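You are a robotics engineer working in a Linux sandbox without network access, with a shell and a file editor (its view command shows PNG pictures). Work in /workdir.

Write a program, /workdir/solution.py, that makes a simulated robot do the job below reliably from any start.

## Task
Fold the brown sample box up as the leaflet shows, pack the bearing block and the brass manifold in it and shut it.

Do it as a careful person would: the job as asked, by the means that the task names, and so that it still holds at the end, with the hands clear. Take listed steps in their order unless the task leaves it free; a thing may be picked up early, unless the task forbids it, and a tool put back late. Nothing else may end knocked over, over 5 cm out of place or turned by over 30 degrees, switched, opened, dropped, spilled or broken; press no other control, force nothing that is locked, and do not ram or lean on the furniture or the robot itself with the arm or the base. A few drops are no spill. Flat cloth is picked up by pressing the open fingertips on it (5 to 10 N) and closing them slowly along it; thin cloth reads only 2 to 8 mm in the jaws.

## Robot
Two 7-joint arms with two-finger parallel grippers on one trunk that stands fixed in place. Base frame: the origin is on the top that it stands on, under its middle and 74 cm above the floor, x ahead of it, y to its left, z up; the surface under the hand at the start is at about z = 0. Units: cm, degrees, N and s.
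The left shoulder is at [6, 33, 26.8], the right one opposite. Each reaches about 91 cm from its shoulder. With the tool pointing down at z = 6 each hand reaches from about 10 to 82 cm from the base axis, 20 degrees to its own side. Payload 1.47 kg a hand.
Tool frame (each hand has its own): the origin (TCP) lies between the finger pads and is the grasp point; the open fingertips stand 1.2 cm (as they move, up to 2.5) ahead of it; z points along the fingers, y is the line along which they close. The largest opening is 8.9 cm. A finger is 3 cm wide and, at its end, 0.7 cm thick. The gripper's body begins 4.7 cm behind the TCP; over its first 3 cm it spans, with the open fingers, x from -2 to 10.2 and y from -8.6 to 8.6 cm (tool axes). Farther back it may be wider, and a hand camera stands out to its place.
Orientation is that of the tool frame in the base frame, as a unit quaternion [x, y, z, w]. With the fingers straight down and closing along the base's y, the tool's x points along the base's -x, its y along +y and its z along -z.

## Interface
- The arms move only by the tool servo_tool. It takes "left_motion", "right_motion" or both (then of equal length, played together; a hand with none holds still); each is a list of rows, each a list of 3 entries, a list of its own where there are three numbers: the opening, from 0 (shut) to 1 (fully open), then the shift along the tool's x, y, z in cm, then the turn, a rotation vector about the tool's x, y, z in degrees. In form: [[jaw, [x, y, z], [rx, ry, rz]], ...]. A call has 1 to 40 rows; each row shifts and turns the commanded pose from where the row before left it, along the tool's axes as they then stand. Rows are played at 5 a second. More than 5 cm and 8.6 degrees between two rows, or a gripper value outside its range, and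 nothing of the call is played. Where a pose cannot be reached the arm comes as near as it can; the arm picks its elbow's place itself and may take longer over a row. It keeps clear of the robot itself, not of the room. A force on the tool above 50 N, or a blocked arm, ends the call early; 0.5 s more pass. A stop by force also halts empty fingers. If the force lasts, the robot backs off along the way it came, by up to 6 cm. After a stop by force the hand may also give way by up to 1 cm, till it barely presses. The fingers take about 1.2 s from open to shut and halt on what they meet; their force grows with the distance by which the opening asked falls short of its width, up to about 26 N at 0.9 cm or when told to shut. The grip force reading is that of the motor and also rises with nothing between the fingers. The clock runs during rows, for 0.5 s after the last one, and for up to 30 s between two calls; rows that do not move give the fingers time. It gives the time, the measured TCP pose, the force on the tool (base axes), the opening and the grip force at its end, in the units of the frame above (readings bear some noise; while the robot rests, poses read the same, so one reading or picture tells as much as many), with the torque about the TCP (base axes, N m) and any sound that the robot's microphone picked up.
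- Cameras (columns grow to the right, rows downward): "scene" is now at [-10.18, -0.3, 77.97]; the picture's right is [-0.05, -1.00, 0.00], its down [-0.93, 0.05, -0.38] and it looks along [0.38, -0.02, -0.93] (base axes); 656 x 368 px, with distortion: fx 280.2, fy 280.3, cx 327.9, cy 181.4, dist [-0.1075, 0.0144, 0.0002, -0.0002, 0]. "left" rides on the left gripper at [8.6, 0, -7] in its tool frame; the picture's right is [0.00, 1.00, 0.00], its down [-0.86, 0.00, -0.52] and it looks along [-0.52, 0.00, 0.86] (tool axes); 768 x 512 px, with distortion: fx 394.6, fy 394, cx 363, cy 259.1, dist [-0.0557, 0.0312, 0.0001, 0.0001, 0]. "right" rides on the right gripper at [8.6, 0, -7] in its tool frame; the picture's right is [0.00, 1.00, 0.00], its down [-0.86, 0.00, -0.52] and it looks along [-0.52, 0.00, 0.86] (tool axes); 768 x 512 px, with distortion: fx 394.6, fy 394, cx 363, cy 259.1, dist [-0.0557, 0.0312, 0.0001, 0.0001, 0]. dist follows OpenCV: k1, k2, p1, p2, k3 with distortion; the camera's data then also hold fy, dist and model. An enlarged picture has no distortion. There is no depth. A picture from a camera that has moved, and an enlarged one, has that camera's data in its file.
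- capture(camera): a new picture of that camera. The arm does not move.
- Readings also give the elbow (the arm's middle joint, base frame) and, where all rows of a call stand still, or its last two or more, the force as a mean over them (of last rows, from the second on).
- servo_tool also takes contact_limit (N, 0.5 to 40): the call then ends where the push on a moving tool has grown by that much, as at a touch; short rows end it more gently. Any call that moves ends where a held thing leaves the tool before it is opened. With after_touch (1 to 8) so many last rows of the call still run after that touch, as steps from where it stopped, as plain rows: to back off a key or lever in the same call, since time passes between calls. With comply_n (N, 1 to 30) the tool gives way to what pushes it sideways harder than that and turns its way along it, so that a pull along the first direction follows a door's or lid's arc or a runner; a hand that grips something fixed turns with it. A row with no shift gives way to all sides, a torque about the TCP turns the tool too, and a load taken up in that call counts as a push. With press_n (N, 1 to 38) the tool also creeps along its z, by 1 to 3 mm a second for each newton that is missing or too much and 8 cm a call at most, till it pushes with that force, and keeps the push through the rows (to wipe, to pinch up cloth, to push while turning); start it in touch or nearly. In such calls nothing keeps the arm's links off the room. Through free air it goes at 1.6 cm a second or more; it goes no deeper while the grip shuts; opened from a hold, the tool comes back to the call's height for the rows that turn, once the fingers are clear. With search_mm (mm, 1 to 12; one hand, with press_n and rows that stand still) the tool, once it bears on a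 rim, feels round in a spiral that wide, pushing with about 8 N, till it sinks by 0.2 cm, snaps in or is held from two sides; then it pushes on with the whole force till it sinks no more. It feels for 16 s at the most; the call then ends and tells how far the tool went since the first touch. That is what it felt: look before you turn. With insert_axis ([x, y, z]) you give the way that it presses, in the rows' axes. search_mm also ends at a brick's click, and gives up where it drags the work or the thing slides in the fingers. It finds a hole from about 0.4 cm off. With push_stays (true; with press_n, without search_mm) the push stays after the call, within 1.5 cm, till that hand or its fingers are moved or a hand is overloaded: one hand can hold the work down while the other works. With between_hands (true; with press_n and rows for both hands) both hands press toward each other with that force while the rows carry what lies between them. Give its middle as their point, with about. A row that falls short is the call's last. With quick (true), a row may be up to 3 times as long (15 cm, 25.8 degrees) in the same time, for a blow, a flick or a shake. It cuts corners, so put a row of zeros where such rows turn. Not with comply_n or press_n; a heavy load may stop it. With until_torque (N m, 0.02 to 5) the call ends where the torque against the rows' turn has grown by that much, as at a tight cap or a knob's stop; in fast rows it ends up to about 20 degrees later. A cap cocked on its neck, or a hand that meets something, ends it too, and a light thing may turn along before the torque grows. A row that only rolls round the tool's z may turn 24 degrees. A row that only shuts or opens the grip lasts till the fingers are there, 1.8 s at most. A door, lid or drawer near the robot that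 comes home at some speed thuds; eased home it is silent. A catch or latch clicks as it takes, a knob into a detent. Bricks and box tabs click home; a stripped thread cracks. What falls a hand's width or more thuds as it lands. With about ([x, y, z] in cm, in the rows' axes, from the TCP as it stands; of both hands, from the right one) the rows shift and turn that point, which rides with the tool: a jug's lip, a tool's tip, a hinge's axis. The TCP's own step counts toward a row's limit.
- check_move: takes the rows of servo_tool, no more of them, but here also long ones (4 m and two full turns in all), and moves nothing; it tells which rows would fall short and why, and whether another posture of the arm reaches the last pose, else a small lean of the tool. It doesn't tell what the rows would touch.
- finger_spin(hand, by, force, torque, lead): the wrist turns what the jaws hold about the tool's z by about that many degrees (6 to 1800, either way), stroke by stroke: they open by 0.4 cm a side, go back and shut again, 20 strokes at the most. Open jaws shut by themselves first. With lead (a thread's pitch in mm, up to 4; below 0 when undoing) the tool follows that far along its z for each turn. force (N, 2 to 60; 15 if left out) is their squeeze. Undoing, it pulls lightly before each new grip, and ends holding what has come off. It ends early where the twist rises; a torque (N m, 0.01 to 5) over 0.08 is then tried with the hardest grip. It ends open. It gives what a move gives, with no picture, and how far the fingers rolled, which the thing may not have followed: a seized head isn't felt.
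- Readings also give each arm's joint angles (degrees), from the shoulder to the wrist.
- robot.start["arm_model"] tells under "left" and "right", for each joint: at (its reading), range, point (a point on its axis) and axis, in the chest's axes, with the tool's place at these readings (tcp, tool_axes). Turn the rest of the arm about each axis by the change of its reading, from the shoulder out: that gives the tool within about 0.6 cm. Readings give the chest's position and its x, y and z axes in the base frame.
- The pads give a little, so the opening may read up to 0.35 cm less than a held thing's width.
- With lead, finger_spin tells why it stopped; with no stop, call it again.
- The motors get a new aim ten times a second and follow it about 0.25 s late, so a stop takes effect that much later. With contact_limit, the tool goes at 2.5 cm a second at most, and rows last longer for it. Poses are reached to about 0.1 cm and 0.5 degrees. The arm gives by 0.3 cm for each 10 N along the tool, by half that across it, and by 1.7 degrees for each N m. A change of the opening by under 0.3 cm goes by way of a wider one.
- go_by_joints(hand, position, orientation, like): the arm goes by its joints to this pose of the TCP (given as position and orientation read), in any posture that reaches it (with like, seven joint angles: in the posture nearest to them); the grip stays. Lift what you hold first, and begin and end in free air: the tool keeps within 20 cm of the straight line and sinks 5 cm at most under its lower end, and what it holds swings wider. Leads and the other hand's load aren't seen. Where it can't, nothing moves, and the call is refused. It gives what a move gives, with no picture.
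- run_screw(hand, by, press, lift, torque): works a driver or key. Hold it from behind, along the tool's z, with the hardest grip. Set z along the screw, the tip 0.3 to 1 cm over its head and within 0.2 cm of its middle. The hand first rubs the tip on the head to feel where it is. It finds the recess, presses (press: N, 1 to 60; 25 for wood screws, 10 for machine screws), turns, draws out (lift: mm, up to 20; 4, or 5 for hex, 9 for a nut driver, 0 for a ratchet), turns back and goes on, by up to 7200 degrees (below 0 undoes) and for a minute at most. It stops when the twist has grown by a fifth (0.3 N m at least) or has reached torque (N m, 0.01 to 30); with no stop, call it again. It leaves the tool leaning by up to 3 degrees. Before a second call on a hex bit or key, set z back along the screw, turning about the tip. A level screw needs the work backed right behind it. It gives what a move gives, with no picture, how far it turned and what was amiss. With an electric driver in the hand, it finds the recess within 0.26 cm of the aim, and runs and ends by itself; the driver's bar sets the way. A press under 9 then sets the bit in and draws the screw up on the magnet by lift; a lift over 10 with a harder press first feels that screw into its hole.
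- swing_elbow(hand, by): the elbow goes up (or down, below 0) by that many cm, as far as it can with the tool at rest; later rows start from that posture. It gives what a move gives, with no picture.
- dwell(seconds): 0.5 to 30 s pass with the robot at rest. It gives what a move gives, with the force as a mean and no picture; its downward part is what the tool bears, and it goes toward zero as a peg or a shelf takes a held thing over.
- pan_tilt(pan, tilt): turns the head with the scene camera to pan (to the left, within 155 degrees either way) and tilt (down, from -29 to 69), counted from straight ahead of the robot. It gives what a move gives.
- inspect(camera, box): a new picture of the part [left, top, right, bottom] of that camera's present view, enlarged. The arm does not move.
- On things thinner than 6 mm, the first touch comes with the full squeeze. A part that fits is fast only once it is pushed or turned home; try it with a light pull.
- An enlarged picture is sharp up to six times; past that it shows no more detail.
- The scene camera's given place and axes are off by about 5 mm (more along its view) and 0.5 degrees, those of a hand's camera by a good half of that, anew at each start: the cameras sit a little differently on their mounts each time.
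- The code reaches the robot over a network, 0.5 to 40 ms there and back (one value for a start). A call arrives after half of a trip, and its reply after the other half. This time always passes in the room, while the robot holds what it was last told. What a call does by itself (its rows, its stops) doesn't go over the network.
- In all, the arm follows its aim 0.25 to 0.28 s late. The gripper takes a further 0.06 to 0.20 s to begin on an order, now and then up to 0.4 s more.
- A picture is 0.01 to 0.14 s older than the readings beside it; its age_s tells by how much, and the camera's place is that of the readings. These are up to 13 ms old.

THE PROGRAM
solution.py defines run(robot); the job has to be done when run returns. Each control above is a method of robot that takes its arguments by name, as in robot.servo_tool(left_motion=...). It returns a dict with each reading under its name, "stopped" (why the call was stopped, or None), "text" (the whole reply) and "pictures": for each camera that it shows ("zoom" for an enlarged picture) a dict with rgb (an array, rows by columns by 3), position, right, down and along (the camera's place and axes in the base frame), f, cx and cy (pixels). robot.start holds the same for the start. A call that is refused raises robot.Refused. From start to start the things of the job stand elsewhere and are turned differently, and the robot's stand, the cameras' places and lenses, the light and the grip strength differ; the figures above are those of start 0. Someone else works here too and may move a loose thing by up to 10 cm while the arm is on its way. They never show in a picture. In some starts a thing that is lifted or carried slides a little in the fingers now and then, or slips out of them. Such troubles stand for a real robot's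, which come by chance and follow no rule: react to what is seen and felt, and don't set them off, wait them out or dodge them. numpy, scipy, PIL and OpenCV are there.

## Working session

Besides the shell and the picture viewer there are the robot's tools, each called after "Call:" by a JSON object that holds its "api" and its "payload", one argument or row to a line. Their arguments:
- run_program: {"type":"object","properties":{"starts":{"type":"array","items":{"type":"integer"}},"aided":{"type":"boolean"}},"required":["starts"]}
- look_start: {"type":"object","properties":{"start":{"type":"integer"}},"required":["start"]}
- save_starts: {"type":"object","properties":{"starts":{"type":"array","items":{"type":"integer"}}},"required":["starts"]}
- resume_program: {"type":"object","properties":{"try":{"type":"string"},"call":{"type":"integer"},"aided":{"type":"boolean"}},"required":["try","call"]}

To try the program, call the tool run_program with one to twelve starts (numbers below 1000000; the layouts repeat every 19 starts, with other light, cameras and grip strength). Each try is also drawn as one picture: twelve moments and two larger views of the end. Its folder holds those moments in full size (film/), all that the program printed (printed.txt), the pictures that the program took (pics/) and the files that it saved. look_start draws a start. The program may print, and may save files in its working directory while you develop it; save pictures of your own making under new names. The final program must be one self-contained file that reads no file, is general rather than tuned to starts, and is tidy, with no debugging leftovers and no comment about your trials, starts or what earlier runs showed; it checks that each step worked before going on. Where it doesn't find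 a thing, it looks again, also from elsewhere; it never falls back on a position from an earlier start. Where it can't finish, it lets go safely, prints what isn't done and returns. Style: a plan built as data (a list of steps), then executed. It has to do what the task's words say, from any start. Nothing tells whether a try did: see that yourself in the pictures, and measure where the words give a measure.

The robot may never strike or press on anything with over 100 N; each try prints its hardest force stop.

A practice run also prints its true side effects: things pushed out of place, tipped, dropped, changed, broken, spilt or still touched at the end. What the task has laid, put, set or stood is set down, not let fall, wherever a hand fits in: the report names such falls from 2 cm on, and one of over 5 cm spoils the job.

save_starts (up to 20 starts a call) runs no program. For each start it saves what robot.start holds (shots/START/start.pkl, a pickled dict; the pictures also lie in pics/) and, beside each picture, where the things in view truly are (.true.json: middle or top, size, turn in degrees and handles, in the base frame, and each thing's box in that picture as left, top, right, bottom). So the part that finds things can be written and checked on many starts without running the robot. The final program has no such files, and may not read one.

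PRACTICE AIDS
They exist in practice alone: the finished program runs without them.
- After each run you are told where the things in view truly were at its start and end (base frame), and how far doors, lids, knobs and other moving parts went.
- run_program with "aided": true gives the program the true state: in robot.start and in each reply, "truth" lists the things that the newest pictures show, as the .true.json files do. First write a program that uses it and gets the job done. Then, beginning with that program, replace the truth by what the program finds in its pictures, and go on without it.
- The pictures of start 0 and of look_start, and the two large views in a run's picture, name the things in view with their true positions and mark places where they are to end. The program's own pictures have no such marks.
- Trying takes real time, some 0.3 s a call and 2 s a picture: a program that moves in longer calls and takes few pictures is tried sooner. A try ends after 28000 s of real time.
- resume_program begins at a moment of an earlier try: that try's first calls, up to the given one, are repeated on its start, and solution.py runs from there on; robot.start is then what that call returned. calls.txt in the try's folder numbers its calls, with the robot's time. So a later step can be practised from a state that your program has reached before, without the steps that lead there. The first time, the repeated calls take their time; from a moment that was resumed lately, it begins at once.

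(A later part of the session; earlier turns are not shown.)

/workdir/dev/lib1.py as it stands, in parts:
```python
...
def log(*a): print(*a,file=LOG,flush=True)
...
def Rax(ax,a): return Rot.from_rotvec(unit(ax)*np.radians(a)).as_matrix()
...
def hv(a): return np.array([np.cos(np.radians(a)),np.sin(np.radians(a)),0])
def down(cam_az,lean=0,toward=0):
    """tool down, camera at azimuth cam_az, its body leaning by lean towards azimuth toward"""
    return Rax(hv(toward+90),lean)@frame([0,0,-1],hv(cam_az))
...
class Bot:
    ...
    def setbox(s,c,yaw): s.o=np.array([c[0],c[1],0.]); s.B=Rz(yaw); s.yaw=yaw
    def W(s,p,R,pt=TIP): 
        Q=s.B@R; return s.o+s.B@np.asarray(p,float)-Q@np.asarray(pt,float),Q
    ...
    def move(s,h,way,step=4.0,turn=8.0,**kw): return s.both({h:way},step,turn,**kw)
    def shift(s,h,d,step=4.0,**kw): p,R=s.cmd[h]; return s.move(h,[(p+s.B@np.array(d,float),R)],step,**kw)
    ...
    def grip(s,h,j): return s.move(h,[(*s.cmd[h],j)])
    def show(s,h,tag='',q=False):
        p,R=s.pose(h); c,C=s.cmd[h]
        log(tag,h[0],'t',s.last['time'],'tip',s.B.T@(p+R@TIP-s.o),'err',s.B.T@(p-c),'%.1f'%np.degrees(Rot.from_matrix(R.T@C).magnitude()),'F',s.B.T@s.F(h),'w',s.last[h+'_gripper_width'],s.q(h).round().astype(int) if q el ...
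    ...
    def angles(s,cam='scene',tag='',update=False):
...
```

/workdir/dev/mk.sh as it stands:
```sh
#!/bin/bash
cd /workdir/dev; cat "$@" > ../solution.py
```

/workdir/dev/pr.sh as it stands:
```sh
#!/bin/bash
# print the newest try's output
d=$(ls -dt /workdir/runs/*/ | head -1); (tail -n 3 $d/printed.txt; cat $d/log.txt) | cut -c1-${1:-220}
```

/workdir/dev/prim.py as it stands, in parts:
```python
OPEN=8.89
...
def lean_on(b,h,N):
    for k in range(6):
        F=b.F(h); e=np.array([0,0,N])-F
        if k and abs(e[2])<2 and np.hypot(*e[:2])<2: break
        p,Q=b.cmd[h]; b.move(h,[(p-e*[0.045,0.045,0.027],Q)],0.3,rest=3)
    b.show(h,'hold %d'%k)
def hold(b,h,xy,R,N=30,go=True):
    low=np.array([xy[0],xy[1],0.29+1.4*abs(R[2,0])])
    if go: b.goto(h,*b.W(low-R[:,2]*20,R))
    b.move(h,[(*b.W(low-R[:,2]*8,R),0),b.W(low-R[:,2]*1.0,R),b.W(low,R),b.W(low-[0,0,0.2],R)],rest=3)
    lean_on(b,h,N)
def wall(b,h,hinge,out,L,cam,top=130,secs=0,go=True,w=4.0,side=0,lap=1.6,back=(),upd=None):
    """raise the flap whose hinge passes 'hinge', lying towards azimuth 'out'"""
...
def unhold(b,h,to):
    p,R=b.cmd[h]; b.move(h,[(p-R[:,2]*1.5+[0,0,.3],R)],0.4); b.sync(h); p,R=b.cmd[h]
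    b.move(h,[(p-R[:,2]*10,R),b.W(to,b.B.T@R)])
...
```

Call:
{"api": "run_program", "payload": {
  "starts": [5,6,8,10,14,16],
  "aided": true
}}

```text
start 5: the program crashed; ended at 9 s after 5 calls; force stops 0; side effects: none; picture: runs/051_start5/film.png
truly, at the start (base frame, cm): brown sample box middle [15.6, 13.8, 0.2], turned -7.0 degrees; bearing block middle [28.4, -6.2, 0.9], turned -58.0 degrees; brown sample box inside top [15.6, 13.9, 0.3], turned -7.0 degrees; brass manifold middle [22.0, 54.8, 0.9], turned 104.0 degrees; leaflet middle [48.5, 16.0, 13.3], turned -100.0 degrees; stapler arm middle [39.5, -15.9, 4.1], turned to -0.0 degrees (shut 0.0, open 9.0); stapler middle [39.5, -16.0, 1.6], turned 77.0 degrees; brown sample box right front ear middle [25.6, 1.7, 0.2], turned to -0.0 degrees (shut 90.0, open 0.0); brown sample box right side middle [26.9, 12.3, 0.2], turned to -0.0 degrees (shut 90.0, open 0.0); brown sample box right back ear middle [28.2, 23.0, 0.2], turned to 0.0 degrees (shut 90.0, open 0.0); brown sample box front wall middle [14.2, 2.9, 0.2], turned to -0.0 degrees (shut 90.0, open 0.0); brown sample box lid flap middle [19.5, 44.8, 0.2], turned to 0.0 degrees (shut 90.0, open 0.0); brown sample box wall top middle [13.8, -0.1, 0.2], turned to -0.0 degrees (shut 90.0, open 0.0); brown sample box inner wall middle [13.5, -3.2, 0.2], turned to -0.0 degrees (shut 90.0, open 0.0); brown sample box right lid wing middle [28.5, 34.0, 0.2], turned to 0.0 degrees (shut 90.0, open 0.0); brown sample box back wall middle [17.0, 24.6, 0.2], turned to -0.0 degrees (shut 90.0, open 0.0)
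truly, at the end (base frame, cm): brown sample box middle [15.6, 13.8, 0.2], turned -7.0 degrees; bearing block middle [28.4, -6.2, 0.9], turned -58.0 degrees; brown sample box inside top [15.6, 13.9, 0.3], turned -7.0 degrees; brass manifold middle [22.0, 54.8, 0.9], turned 104.0 degrees; brown sample box lid flap middle [19.5, 44.8, 0.2], turned to 0.0 degrees (shut 90.0, open 0.0); brown sample box left lid wing middle [8.1, 36.6, 0.2], turned to 0.0 degrees (shut 90.0, open 0.0); brown sample box lid middle [18.3, 34.9, 0.2], turned to 0.0 degrees (shut 90.0, open 0.0)
truly, parts that move: stapler arm turns from 0 (shut) to 9 (open) degrees: -0 at the start, -0 to -0 on the way, -0 at the end; brown sample box right front ear turns from 90 (shut) to 0 (open) degrees: -0 at the start, -0 to -0 on the way, -0 at the end; brown sample box right side turns from 90 (shut) to 0 (open) degrees: -0 at the start, -0 to -0 on the way, -0 at the end; brown sample box right back ear turns from 90 (shut) to 0 (open) degrees: 0 at the start, 0 to 0 on the way, 0 at the end; brown sample box front wall turns from 90 (shut) to 0 (open) degrees: -0 at the start, -0 to -0 on the way, -0 at the end; brown sample box lid flap turns from 90 (shut) to 0 (open) degrees: 0 at the start, 0 to 0 on the way, 0 at the end; brown sample box wall top turns from 90 (shut) to 0 (open) degrees: -0 at the start, -0 to -0 on the way, -0 at the end; brown sample box inner wall turns from 90 (shut) to 0 (open) degrees: -0 at the start, -0 to -0 on the way, -0 at the end
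Traceback (most recent call last):
  File "solution.py", line 361, in run
    for c in ('scene','left','right'): b.pic(c,'a_'+c); log(c,b.seen['time'],time.time()-t0)
                                                              ~~~~~~^^^^^^^^
KeyError: 'time'

start 6: the program crashed; ended at 9 s after 5 calls; force stops 0; side effects: none; picture: runs/051_start6/film.png
truly, at the start (base frame, cm): brown sample box middle [24.7, 29.7, 0.2], turned -36.0 degrees; bearing block middle [36.7, -20.9, 0.9], turned 55.0 degrees; brown sample box inside top [24.8, 29.8, 0.3], turned -36.0 degrees; brass manifold middle [58.8, 42.0, 0.9], turned -41.0 degrees; leaflet middle [46.1, 9.1, 13.3], turned -133.0 degrees; brown sample box right front ear middle [27.8, 14.3, 0.2], turned to -0.0 degrees (shut 90.0, open 0.0); brown sample box right side middle [34.0, 23.0, 0.2], turned to -0.0 degrees (shut 90.0, open 0.0); brown sample box lid middle [37.1, 47.0, 0.2], turned to 0.0 degrees (shut 90.0, open 0.0); brown sample box lid flap middle [42.9, 55.1, 0.2], turned to 0.0 degrees (shut 90.0, open 0.0); brown sample box left lid wing middle [28.9, 53.3, 0.2], turned to 0.0 degrees (shut 90.0, open 0.0); brown sample box right lid wing middle [45.7, 41.3, 0.2], turned to 0.0 degrees (shut 90.0, open 0.0); brown sample box back wall middle [31.1, 38.6, 0.2], turned to -0.0 degrees (shut 90.0, open 0.0); stapler arm middle [20.3, -14.4, 4.1], turned to -0.0 degrees (shut 0.0, open 9.0); brown sample box front wall middle [18.4, 20.8, 0.2], turned to -0.0 degrees (shut 90.0, open 0.0); brown sample box wall top middle [16.6, 18.3, 0.2], turned to -0.0 degrees (shut 90.0, open 0.0); brown sample box right back ear middle [40.3, 31.8, 0.2], turned to 0.0 degrees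 (shut 90.0, open 0.0)
truly, at the end (base frame, cm): brown sample box middle [24.7, 29.7, 0.2], turned -36.0 degrees; bearing block middle [36.7, -20.9, 0.9], turned 55.0 degrees; brown sample box inside top [24.8, 29.8, 0.3], turned -36.0 degrees; brass manifold middle [58.8, 42.0, 0.9], turned -41.0 degrees; brown sample box left lid wing middle [28.9, 53.3, 0.2], turned to 0.0 degrees (shut 90.0, open 0.0); brown sample box left side middle [15.4, 36.3, 0.2], turned to -0.0 degrees (shut 90.0, open 0.0)
truly, parts that move: brown sample box right front ear turns from 90 (shut) to 0 (open) degrees: -0 at the start, -0 to -0 on the way, -0 at the end; brown sample box right side turns from 90 (shut) to 0 (open) degrees: -0 at the start, -0 to -0 on the way, -0 at the end; brown sample box lid turns from 90 (shut) to 0 (open) degrees: 0 at the start, 0 to 0 on the way, 0 at the end; brown sample box lid flap turns from 90 (shut) to 0 (open) degrees: 0 at the start, 0 to 0 on the way, 0 at the end; brown sample box left lid wing turns from 90 (shut) to 0 (open) degrees: 0 at the start, 0 to 0 on the way, 0 at the end; brown sample box right lid wing turns from 90 (shut) to 0 (open) degrees: 0 at the start, 0 to 0 on the way, 0 at the end; brown sample box back wall turns from 90 (shut) to 0 (open) degrees: -0 at the start, -0 to -0 on the way, -0 at the end; stapler arm turns from 0 (shut) to 9 (open) degrees: -0 at the start, -0 to -0 on the way, -0 at the end
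Traceback (most recent call last):
  File "solution.py", line 361, in run
    for c in ('scene','left','right'): b.pic(c,'a_'+c); log(c,b.seen['time'],time.time()-t0)
                                                              ~~~~~~^^^^^^^^
KeyError: 'time'

start 8: the program crashed; ended at 13 s after 5 calls; force stops 0; side effects: none; picture: runs/051_start8/film.png
truly, at the start (base frame, cm): brown sample box middle [16.5, -2.4, 0.2], turned 7.0 degrees; bearing block middle [57.7, -10.8, 0.9], turned 13.0 degrees; brown sample box inside top [16.5, -2.3, 0.3], turned 7.0 degrees; brass manifold middle [24.2, 43.5, 0.9], turned -47.0 degrees; leaflet middle [40.1, 11.9, 13.3], turned -85.0 degrees; stapler arm middle [39.5, -20.9, 4.1], turned to -0.0 degrees (shut 0.0, open 9.0); stapler middle [39.5, -21.0, 1.6], turned 77.0 degrees; brown sample box right front ear middle [29.2, -11.7, 0.2], turned to -0.0 degrees (shut 90.0, open 0.0); brown sample box right side middle [27.9, -1.0, 0.2], turned to -0.0 degrees (shut 90.0, open 0.0); brown sample box right lid wing middle [24.1, 20.3, 0.2], turned to 0.0 degrees (shut 90.0, open 0.0); brown sample box right back ear middle [26.5, 9.6, 0.2], turned to 0.0 degrees (shut 90.0, open 0.0); brown sample box front wall middle [17.9, -13.3, 0.2], turned to -0.0 degrees (shut 90.0, open 0.0); brown sample box wall top middle [18.3, -16.4, 0.2], turned to -0.0 degrees (shut 90.0, open 0.0); brown sample box inner wall middle [18.6, -19.4, 0.2], turned to -0.0 degrees (shut 90.0, open 0.0); brown sample box lid middle [13.9, 18.7, 0.2], turned to 0.0 degrees (shut 90.0, open 0.0); brown sample box lid flap middle [12.6, 28.6, 0.2], turned to 0.0 degrees (shut 90.0, open 0.0)
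truly, at the end (base frame, cm): brown sample box middle [16.5, -2.4, 0.2], turned 7.0 degrees; bearing block middle [57.7, -10.8, 0.9], turned 13.0 degrees; brown sample box inside top [16.5, -2.3, 0.3], turned 7.0 degrees
truly, parts that move: stapler arm turns from 0 (shut) to 9 (open) degrees: -0 at the start, -0 to -0 on the way, -0 at the end; brown sample box right front ear turns from 90 (shut) to 0 (open) degrees: -0 at the start, -0 to -0 on the way, -0 at the end; brown sample box right side turns from 90 (shut) to 0 (open) degrees: -0 at the start, -0 to -0 on the way, -0 at the end; brown sample box right lid wing turns from 90 (shut) to 0 (open) degrees: 0 at the start, 0 to 0 on the way, 0 at the end; brown sample box right back ear turns from 90 (shut) to 0 (open) degrees: 0 at the start, 0 to 0 on the way, 0 at the end; brown sample box front wall turns from 90 (shut) to 0 (open) degrees: -0 at the start, -0 to -0 on the way, -0 at the end; brown sample box wall top turns from 90 (shut) to 0 (open) degrees: -0 at the start, -0 to -0 on the way, -0 at the end; brown sample box inner wall turns from 90 (shut) to 0 (open) degrees: -0 at the start, -0 to -0 on the way, -0 at the end
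Traceback (most recent call last):
  File "solution.py", line 361, in run
    for c in ('scene','left','right'): b.pic(c,'a_'+c); log(c,b.seen['time'],time.time()-t0)
                                                              ~~~~~~^^^^^^^^
KeyError: 'time'

start 10: the program crashed; ended at 12 s after 5 calls; force stops 0; side effects: none; picture: runs/051_start10/film.png
truly, at the start (base frame, cm): brown sample box middle [15.3, -13.6, 0.2], turned 2.0 degrees; brown sample box inside top [15.3, -13.4, 0.3], turned 2.0 degrees; brass manifold middle [30.4, 34.0, 0.9], turned 74.0 degrees; leaflet middle [41.2, 0.6, 13.3], turned -95.0 degrees; stapler arm middle [39.5, -30.9, 4.1], turned to -0.0 degrees (shut 0.0, open 9.0); stapler middle [39.5, -31.0, 1.6], turned 77.0 degrees; brown sample box right front ear middle [27.1, -23.9, 0.2], turned to -0.0 degrees (shut 90.0, open 0.0); brown sample box right side middle [26.7, -13.1, 0.2], turned to -0.0 degrees (shut 90.0, open 0.0); brown sample box right lid wing middle [24.7, 8.5, 0.2], turned to 0.0 degrees (shut 90.0, open 0.0); brown sample box right back ear middle [26.2, -2.4, 0.2], turned to 0.0 degrees (shut 90.0, open 0.0); brown sample box front wall middle [15.7, -24.5, 0.2], turned to -0.0 degrees (shut 90.0, open 0.0); brown sample box wall top middle [15.9, -27.6, 0.2], turned to -0.0 degrees (shut 90.0, open 0.0); brown sample box inner wall middle [16.0, -30.6, 0.2], turned to -0.0 degrees (shut 90.0, open 0.0); brown sample box lid middle [14.4, 7.7, 0.2], turned to 0.0 degrees (shut 90.0, open 0.0); brown sample box lid flap middle [14.0, 17.6, 0.2], turned to 0.0 degrees (shut 90.0, open 0.0); brown sample box back wall middle [14.8, -2.7, 0.2], turned to -0.0 degrees (shut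 90.0, open 0.0)
truly, at the end (base frame, cm): brown sample box middle [15.3, -13.6, 0.2], turned 2.0 degrees; bearing block middle [59.3, -10.3, 0.9], turned 134.0 degrees; brown sample box inside top [15.3, -13.4, 0.3], turned 2.0 degrees; brass manifold middle [30.4, 34.0, 0.9], turned 74.0 degrees
truly, parts that move: stapler arm turns from 0 (shut) to 9 (open) degrees: -0 at the start, -0 to -0 on the way, -0 at the end; brown sample box right front ear turns from 90 (shut) to 0 (open) degrees: -0 at the start, -0 to -0 on the way, -0 at the end; brown sample box right side turns from 90 (shut) to 0 (open) degrees: -0 at the start, -0 to -0 on the way, -0 at the end; brown sample box right lid wing turns from 90 (shut) to 0 (open) degrees: 0 at the start, 0 to 0 on the way, 0 at the end; brown sample box right back ear turns from 90 (shut) to 0 (open) degrees: 0 at the start, 0 to 0 on the way, 0 at the end; brown sample box front wall turns from 90 (shut) to 0 (open) degrees: -0 at the start, -0 to -0 on the way, -0 at the end; brown sample box wall top turns from 90 (shut) to 0 (open) degrees: -0 at the start, -0 to -0 on the way, -0 at the end; brown sample box inner wall turns from 90 (shut) to 0 (open) degrees: -0 at the start, -0 to -0 on the way, -0 at the end
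Traceback (most recent call last):
  File "solution.py", line 361, in run
    for c in ('scene','left','right'): b.pic(c,'a_'+c); log(c,b.seen['time'],time.time()-t0)
                                                              ~~~~~~^^^^^^^^
KeyError: 'time'

start 14: the program crashed; ended at 12 s after 5 calls; force stops 0; side effects: none; picture: runs/051_start14/film.png
truly, at the start (base frame, cm): brown sample box middle [9.9, -17.8, 0.2], turned 3.0 degrees; brown sample box inside top [9.9, -17.7, 0.3], turned 3.0 degrees; brass manifold middle [26.5, 24.6, 0.9], turned -21.0 degrees; leaflet middle [38.6, -6.1, 13.3], turned -101.0 degrees; stapler arm middle [39.5, -40.9, 4.1], turned to -0.0 degrees (shut 0.0, open 9.0); stapler middle [39.5, -41.0, 1.6], turned 77.0 degrees; brown sample box right lid wing middle [18.9, 4.4, 0.2], turned to 0.0 degrees (shut 90.0, open 0.0); brown sample box right back ear middle [20.6, -6.4, 0.2], turned to 0.0 degrees (shut 90.0, open 0.0); brown sample box right front ear middle [21.9, -27.9, 0.2], turned to -0.0 degrees (shut 90.0, open 0.0); brown sample box right side middle [21.3, -17.2, 0.2], turned to -0.0 degrees (shut 90.0, open 0.0); brown sample box lid middle [8.7, 3.5, 0.2], turned to 0.0 degrees (shut 90.0, open 0.0); brown sample box wall top middle [10.7, -31.8, 0.2], turned to -0.0 degrees (shut 90.0, open 0.0); brown sample box front wall middle [10.5, -28.7, 0.2], turned to -0.0 degrees (shut 90.0, open 0.0); brown sample box inner wall middle [10.9, -34.9, 0.2], turned to -0.0 degrees (shut 90.0, open 0.0); brown sample box lid flap middle [8.1, 13.4, 0.2], turned to 0.0 degrees (shut 90.0, open 0.0); brown sample box back wall middle [9.2, -6.9, 0.2], turned to -0.0 degrees (shut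 90.0, open 0.0)
truly, at the end (base frame, cm): brown sample box middle [9.9, -17.8, 0.2], turned 3.0 degrees; bearing block middle [56.5, -15.1, 0.9], turned 87.0 degrees; brown sample box inside top [9.9, -17.7, 0.3], turned 3.0 degrees; brass manifold middle [26.5, 24.6, 0.9], turned -21.0 degrees; brown sample box inner wall middle [10.9, -34.9, 0.2], turned to -0.0 degrees (shut 90.0, open 0.0)
truly, parts that move: stapler arm turns from 0 (shut) to 9 (open) degrees: -0 at the start, -0 to -0 on the way, -0 at the end; brown sample box right lid wing turns from 90 (shut) to 0 (open) degrees: 0 at the start, 0 to 0 on the way, 0 at the end; brown sample box right back ear turns from 90 (shut) to 0 (open) degrees: 0 at the start, 0 to 0 on the way, 0 at the end; brown sample box right front ear turns from 90 (shut) to 0 (open) degrees: -0 at the start, -0 to -0 on the way, -0 at the end; brown sample box right side turns from 90 (shut) to 0 (open) degrees: -0 at the start, -0 to -0 on the way, -0 at the end; brown sample box lid turns from 90 (shut) to 0 (open) degrees: 0 at the start, 0 to 0 on the way, 0 at the end; brown sample box wall top turns from 90 (shut) to 0 (open) degrees: -0 at the start, -0 to -0 on the way, -0 at the end; brown sample box front wall turns from 90 (shut) to 0 (open) degrees: -0 at the start, -0 to -0 on the way, -0 at the end
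Traceback (most recent call last):
  File "solution.py", line 361, in run
    for c in ('scene','left','right'): b.pic(c,'a_'+c); log(c,b.seen['time'],time.time()-t0)
                                                              ~~~~~~^^^^^^^^
KeyError: 'time'

start 16: the program crashed; ended at 9 s after 5 calls; force stops 0; side effects: none; picture: runs/051_start16/film.png
truly, at the start (base frame, cm): brown sample box middle [5.1, 16.6, 0.2], turned -4.0 degrees; bearing block middle [50.1, -0.6, 0.9], turned 117.0 degrees; brown sample box inside top [5.1, 16.8, 0.3], turned -4.0 degrees; brass manifold middle [25.9, 45.7, 0.9], turned -89.0 degrees; leaflet middle [30.7, 16.5, 13.3], turned -95.0 degrees; stapler arm middle [34.5, -15.9, 4.1], turned to -0.0 degrees (shut 0.0, open 9.0); stapler middle [34.5, -16.0, 1.6], turned 77.0 degrees; brown sample box right side middle [16.5, 15.7, 0.2], turned to -0.0 degrees (shut 90.0, open 0.0); brown sample box right front ear middle [15.6, 5.0, 0.2], turned to -0.0 degrees (shut 90.0, open 0.0); brown sample box lid flap middle [7.5, 47.8, 0.2], turned to 0.0 degrees (shut 90.0, open 0.0); brown sample box right back ear middle [17.3, 26.4, 0.2], turned to 0.0 degrees (shut 90.0, open 0.0)
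truly, at the end (base frame, cm): brown sample box middle [5.1, 16.6, 0.2], turned -4.0 degrees; bearing block middle [50.1, -0.6, 0.9], turned 117.0 degrees; brown sample box inside top [5.1, 16.8, 0.3], turned -4.0 degrees; brass manifold middle [25.9, 45.7, 0.9], turned -89.0 degrees; brown sample box lid flap middle [7.5, 47.8, 0.2], turned to 0.0 degrees (shut 90.0, open 0.0); brown sample box right lid wing middle [17.1, 37.4, 0.2], turned to 0.0 degrees (shut 90.0, open 0.0); brown sample box lid middle [6.8, 37.8, 0.2], turned to 0.0 degrees (shut 90.0, open 0.0)
truly, parts that move: stapler arm turns from 0 (shut) to 9 (open) degrees: -0 at the start, -0 to -0 on the way, -0 at the end; brown sample box right side turns from 90 (shut) to 0 (open) degrees: -0 at the start, -0 to -0 on the way, -0 at the end; brown sample box right front ear turns from 90 (shut) to 0 (open) degrees: -0 at the start, -0 to -0 on the way, -0 at the end; brown sample box lid flap turns from 90 (shut) to 0 (open) degrees: 0 at the start, 0 to 0 on the way, 0 at the end; brown sample box right back ear turns from 90 (shut) to 0 (open) degrees: 0 at the start, 0 to 0 on the way, 0 at the end; brown sample box right lid wing turns from 90 (shut) to 0 (open) degrees: 0 at the start, 0 to 0 on the way, 0 at the end; brown sample box lid turns from 90 (shut) to 0 (open) degrees: 0 at the start, 0 to 0 on the way, 0 at the end
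Traceback (most recent call last):
  File "solution.py", line 361, in run
    for c in ('scene','left','right'): b.pic(c,'a_'+c); log(c,b.seen['time'],time.time()-t0)
                                                              ~~~~~~^^^^^^^^
KeyError: 'time'
```

```bash
cd /workdir; for d in $(ls -dt runs/*/ | head -6); do echo $d; stat -c '%y' $d/solution.py $d/log.txt $d/film.png | cut -c12-19 | tr '\n' ' '; echo; cut -c1-150 $d/log.txt | grep -E 'wall|end|rise|pan'; done; cat $(ls -dt runs/*/ | head -1)/log.txt
```

```text
runs/051_start5/
14:12:49 14:12:59 00:00:00 
wall 1797948770.3524444
rise 1.4 1.3480572700500488
pan 9.3 8.88156008720398 dict_keys([])
runs/051_start14/
14:12:45 14:12:57 00:00:00 
wall 1797948766.187334
rise 1.2 1.1005048751831055
pan 12.3 11.186924934387207 dict_keys([])
runs/051_start10/
14:12:25 14:12:39 00:00:00 
wall 1797948746.945022
rise 1.2 1.2007875442504883
pan 12.3 12.195729732513428 dict_keys([])
runs/051_start6/
14:12:26 14:12:37 00:00:00 
wall 1797948747.0064914
rise 1.4 1.3049468994140625
pan 9.3 10.230215549468994 dict_keys([])
runs/051_start8/
14:12:23 14:12:36 00:00:00 
wall 1797948743.8800285
rise 1.2 1.2352843284606934
pan 12.9 13.020278930664062 dict_keys([])
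runs/051_start16/
14:12:25 14:12:35 00:00:00 
wall 1797948746.806949
rise 1.5 1.4124996662139893
pan 9.2 8.776338577270508 dict_keys([])
wall 1797948770.3524444
rise 1.4 1.3480572700500488
park l t 2.8 tip [13.97 57.98 35.51] err [-0.02 -0.03 -0.04] 0.4 F [ 0.3  0.1 -0.3] w 8.89 [-67 -41  -3 126  -2  94  80]
park r t 7.7 tip [ 13.93 -57.99  35.6 ] err [-0.08  0.01  0.05] 0.3 F [-0.1  0.2  0.3] w 8.9 [-66 -41  -4 126  -2  94  81]
pan 9.3 8.88156008720398 dict_keys([])
```

```bash
cd /workdir/dev
cat > e18.py <<'EOF'
def lidframe(b,cam):
    T=b.angles(cam); yaw=T['box']['yaw'] if 'box' in T else b.yaw; c=np.array(T['box lid']['centre']); log('   lid',c,T.get('box',{}).get('centre'),T.get('box',{}).get('tilt'))
    b.setbox(c-21.1*hv(yaw+90),yaw)
def swing(b,a,back=0):
    Q=Rax([1,0,0],-a); R=Q@down(90,37,-90)
    return b.W(np.array([0,8.15,0.15])+Q@np.array([8.65,-6.65,1.85])-R[:,2]*back,R)
def run(robot):
    b=Bot(robot); g='right'; h='left'; b.angles(g,update=True)
    unhold(b,h,[0,14,14]); b.move(h,[b.W([4,40,20],down(45))])
    R=down(90); b.move(g,[(*b.W([8.65,0,9],R),3/OPEN),b.W([8.65,0,2],R)]); b.grip(g,0)
    b.move(g,[b.W([8.65,0,2.05],R),b.W([7.9,-13,2.05],R)],2.0); b.grip(g,3/OPEN); b.grip(g,3/OPEN); b.shift(g,[0,0,7]); b.angles(g,update=True)
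    b.move(g,[swing(b,0,8),swing(b,0)]); b.grip(g,0); b.show(g,'pinch',True)
    b.move(g,[swing(b,a) for a in np.linspace(0,45,8)],rest=1); b.show(g,45,True); b.angles('scene')
    b.move(g,[swing(b,a) for a in np.linspace(45,88,8)],rest=10); b.show(g,88,True); b.angles('scene')
    b.move(g,[swing(b,a) for a in np.linspace(88,48,7)]); b.grip(g,3/OPEN); b.grip(g,3/OPEN); b.move(g,[swing(b,48,9)]); lidframe(b,g+' scene')
    Rh=down(0,15,-90); b.move(g,[(*b.W([2,19,16],down(45)),0)])
    hold(b,g,(0,19),Rh,go=False); lidframe(b,g)
    b.move(h,[b.W([8,36,14],down(90,6,0))])
    wall(b,h,(8.2,23.5),0,4.45,90,top=153,secs=6,go=False,lap=1.3,upd=lidframe)
    b.move(h,[b.W([6,34,12],down(90)),b.W([-12,34,12],down(90,6,180))]); lean_on(b,g,30)
    wall(b,h,(-8.2,23.5),180,4.45,-90,top=153,secs=6,go=False,lap=1.3,upd=lidframe)
    b.move(h,[b.W([-4,36,12],down(45)),b.W([0,36,9],down(0,6,90))]); lean_on(b,g,30)
    wall(b,h,(0,28.9),90,4.5,-90,top=95,secs=1,go=False,lap=1.3,upd=lidframe)
    b.move(h,[b.W([4,40,18],down(0,6,90))]); unhold(b,g,[2,19,18]); lidframe(b,h+' scene')
EOF
./mk.sh lib1.py kin0.py prim.py e18.py
```

```text
(no output)
```

Call:
{"api": "resume_program", "payload": {
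  "try": "041_start13",
  "call": 228,
  "aided": true
}}

```text
start 13: the program ran to its end; ended at 458 s after 87 calls; force stops 0; side effects: none; picture: runs/052_start13/film.png
truly, at the start (base frame, cm): brown sample box middle [15.6, -2.5, 0.2], turned 7.0 degrees; bearing block middle [56.1, -35.2, 0.9], turned -60.0 degrees; brown sample box inside top [15.6, -2.4, 0.3], turned 7.0 degrees; brass manifold middle [26.1, 29.0, 0.9], turned -147.0 degrees; leaflet middle [44.9, 3.0, 13.3], turned -92.0 degrees; brown sample box right back ear middle [25.6, 9.5, 0.2], turned to 0.0 degrees (shut 90.0, open 0.0); stapler arm middle [39.5, -30.9, 4.1], turned to -0.0 degrees (shut 0.0, open 9.0); brown sample box right side middle [26.9, -1.1, 0.2], turned to -0.0 degrees (shut 90.0, open 0.0); brown sample box right front ear middle [28.2, -11.8, 0.2], turned to -0.0 degrees (shut 90.0, open 0.0); brown sample box right lid wing middle [23.1, 20.2, 0.2], turned to 0.0 degrees (shut 90.0, open 0.0); stapler middle [39.5, -31.0, 1.6], turned 77.0 degrees; brown sample box back wall middle [14.2, 8.3, 0.2], turned to -0.0 degrees (shut 90.0, open 0.0); brown sample box inner wall middle [17.7, -19.5, 0.2], turned to -0.0 degrees (shut 90.0, open 0.0); brown sample box wall top middle [17.3, -16.5, 0.2], turned to -0.0 degrees (shut 90.0, open 0.0); brown sample box front wall middle [16.9, -13.4, 0.2], turned to -0.0 degrees (shut 90.0, open 0.0); brown sample box lid middle [12.9, 18.6, 0.2], turned to 0.0 degrees (shut 90.0, open 0.0)
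truly, at the end (base frame, cm): brown sample box middle [26.2, -15.3, 4.4], turned 1.0 degrees; bearing block middle [56.1, -35.2, 0.9], turned -60.0 degrees; brown sample box inside top [26.2, -15.1, 4.4], turned 1.0 degrees; brass manifold middle [27.0, 45.9, 0.9], turned -120.0 degrees; brown sample box right lid wing middle [33.9, 5.3, 2.3], turned to 92.4 degrees (shut 90.0, open 0.0); brown sample box right back ear middle [31.8, -7.0, 2.6], turned to 87.3 degrees (shut 90.0, open 0.0); brown sample box lid middle [25.8, 4.8, 0.2], turned to -0.3 degrees (shut 90.0, open 0.0); brown sample box left lid wing middle [17.7, 5.0, 2.3], turned to 92.4 degrees (shut 90.0, open 0.0); brown sample box left back ear middle [20.3, -7.2, 2.7], turned to 88.9 degrees (shut 90.0, open 0.0); brown sample box lid flap middle [25.7, 13.9, 2.0], turned to 51.6 degrees (shut 90.0, open 0.0); brown sample box back wall middle [26.0, -5.6, 0.2], turned to 31.2 degrees (shut 90.0, open 0.0); brown sample box right side middle [34.9, -13.7, 6.7], turned to 89.6 degrees (shut 90.0, open 0.0); brown sample box wall top middle [26.3, -19.2, 13.1], turned to 86.2 degrees (shut 90.0, open 0.0); brown sample box left side middle [17.5, -14.1, 6.7], turned to 89.0 degrees (shut 90.0, open 0.0); brown sample box front wall middle [26.3, -20.9, 10.9], turned to 89.5 degrees (shut 90.0, open 0.0); leaflet middle [54.1, 2.6, 13.3], turned -91.0 degrees
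truly, parts that move: brown sample box right back ear turns from 90 (shut) to 0 (open) degrees: 0 at the start, 0 to 89.5 on the way, 87.3 at the end; stapler arm turns from 0 (shut) to 9 (open) degrees: -0 at the start, -0 to -0 on the way, -0 at the end; brown sample box right side turns from 90 (shut) to 0 (open) degrees: -0 at the start, -0 to 89.7 on the way, 89.6 at the end; brown sample box right front ear turns from 90 (shut) to 0 (open) degrees: -0 at the start, -0 to 89.6 on the way, 89.6 at the end; brown sample box right lid wing turns from 90 (shut) to 0 (open) degrees: 0 at the start, 0 to 156 on the way, 92.4 at the end; brown sample box back wall turns from 90 (shut) to 0 (open) degrees: -0 at the start, -0.3 to 88 on the way, 31.2 at the end; brown sample box inner wall turns from 90 (shut) to 0 (open) degrees: -0 at the start, -0 to 93 on the way, 93 at the end; brown sample box wall top turns from 90 (shut) to 0 (open) degrees: -0 at the start, -0 to 86.2 on the way, 86.2 at the end
```

```bash
cd /workdir/dev; ./pr.sh 200
```

```text
  [1]  ([26.9, -3.2, 0.2], 1.0, 0) rbe=88.2 wt=86.2 lbe=90 iw=93 fw=89.5 rfe=89.6 rs=89.1 ls=89.1
  [2]  ([26.3, -16.1, 0.2], 1.0, 0) 
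pinch r t 344.5 tip [8.58 1.48 1.87] err [-0.06 -0.02 -0.13] 0.4 F [-0.71 -0.39 -0.7 ] w 0.34 [  87  -85 -106  157  -81   48  -37]
45 r t 346.8 tip [8.62 4.69 6.17] err [-0.02 -0.08  0.01] 0.4 F [-0.28  1.01  1.4 ] w 0.34 [131 -57 -84 140 -64  77  -4]
  [3]  ([26.2, -13.8, 6.0], 1.0, 44) rs=89.7 rbe=87.6 bw=42.8 lbe=89.4 l=1.6
88 r t 351.9 tip [8.56 9.62 6.78] err [-0.07 -0.14 -0.09] 0.8 F [-0.59  0.71  4.1 ] w 0.34 [101  48 -51 102   3  87 -45]
  [4]  ([26.1, -8.3, 8.4], 1.0, 88) rbe=89.5 bw=88 l=0
  [6]  ([26.3, -14.9, 4.5], 1.0, 32) rbe=87.4 bw=32.6 lbe=89 l=-0.5 rlw=0.5
   lid [25.9  5.2  0.2] [26.3, -14.9, 4.5] 32
hold 3 r t 366.8 tip [-0.04 18.9   0.28] err [0.31 0.39 0.96] 0.6 F [-0.42 -0.89 28.3 ] w 0.0 
  [7]  ([26.3, -14.9, 4.5], 1.0, 32) l=0.1
   lid [25.9  5.2  0.1] [26.3, -14.9, 4.5] 32
   touch [4.51 0.23] 8.505686371404238
   push [4.48 0.31] 12.010389026382795
   lift [2.92 3.55] 7.851169241531702
  [8] lifted ([26.3, -14.9, 4.5], 1.0, 32) rlw=48.7
  [9]  ([26.3, -14.9, 4.5], 1.0, 32) rlw=20.9
   lid [25.9  5.2  0.1] [26.3, -14.9, 4.5] 32
90 l t 381.5 tip [ 6.5  23.47  3.53] err [ 0.13 -0.02  0.1 ] 0.5 F [ 3.88 -1.07  1.6 ] w 4.08 
top 1 154.2 l t 385.7 tip [ 3.43 23.49  2.2 ] err [ 0.   -0.    0.14] 0.3 F [1.71 0.57 3.1 ] w 4.02 
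  [10] top ([26.3, -14.9, 4.5], 1.0, 32) rlw=155.4
  [11] rest ([26.3, -14.9, 4.5], 1.0, 32) rlw=92.5
hold 1 r t 400.5 tip [-0.06 18.92  0.28] err [0.29 0.48 1.06] 0.9 F [-1.31 -0.78 29.7 ] w 0.0 
   touch [4.52 0.09] 11.691237070754864
   push [4.49 0.08] 14.285605356230297
   lift [3.04 3.34] 10.09148075850464
  [12] lifted ([26.3, -14.9, 4.5], 1.0, 32) llw=44.9
  [13]  ([26.3, -14.9, 4.5], 1.0, 32) llw=18.5
   lid [26.   5.2  0.1] [26.3, -14.9, 4.5] 32
90 l t 413.2 tip [-6.62 23.44  3.45] err [-0.26 -0.06  0.02] 0.4 F [-4.71 -0.62  1.5 ] w 4.11 
top 1 154.1 l t 418.0 tip [-3.55 23.39  2.15] err [-0.13 -0.1   0.07] 0.3 F [-0.19  0.5   3.4 ] w 3.98 
  [14] top ([26.3, -14.9, 4.5], 1.0, 32) llw=155.5 bw=32.2
  [15] rest ([26.3, -14.9, 4.5], 1.0, 32) llw=92.4
hold 1 r t 432.4 tip [-0.07 18.96  0.25] err [0.35 0.55 1.11] 1.0 F [-0.28  1.01 31.3 ] w 0.0 
   touch [4.32 0.06] 11.361613671264566
   push [4.31 0.06] 11.079111769154931
   lift [2.92 3.38] 8.700420188504332
  [16] lifted ([26.3, -14.9, 4.5], 1.0, 32) lf=45.2
  [17]  ([26.3, -14.9, 4.5], 1.0, 32) lf=18.7
   lid [26.   5.2  0.1] [26.3, -14.9, 4.5] 32
90 l t 443.9 tip [-0.16 27.15  3.48] err [-0.16  0.09 -0.  ] 0.3 F [1.4  5.98 2.9 ] w 4.03 
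top 1 94.8 l t 448.2 tip [-0.17 26.68  3.51] err [-0.17  0.28  0.05] 1.0 F [ 2.02 12.77  2.4 ] w 3.9 
  [18] top ([26.3, -14.9, 4.5], 1.0, 32) lf=93.3
  [19] rest ([26.3, -14.9, 4.5], 1.0, 32) lf=53
  [21]  ([26.2, -15.3, 4.4], 1.0, 31) l=-0.3 lf=51.6 bw=31.2
   lid [25.8  4.8  0.2] [26.2, -15.3, 4.4] 31
```

```bash
cd /workdir; ls; ls dev; cat dev/mk.sh; cat dev/pr.sh
```

```text
dev
pics
runs
shots
solution.py
start0
v
e1.py
e10.py
e11.py
e12.py
e13.py
e14.py
e15.py
e16.py
e17.py
e18.py
e2.py
e3.py
e4.py
e5.py
e6.py
e7.py
e8.py
e9.py
kin0.py
lib0.py
lib1.py
mk.sh
pr.sh
prim.py
sheet.py
t.py
t2.py
t3.py
vis.py
#!/bin/bash
cd /workdir/dev; cat "$@" > ../solution.py
#!/bin/bash
# print the newest try's output
d=$(ls -dt /workdir/runs/*/ | head -1); (tail -n 3 $d/printed.txt; cat $d/log.txt) | cut -c1-${1:-220}
```

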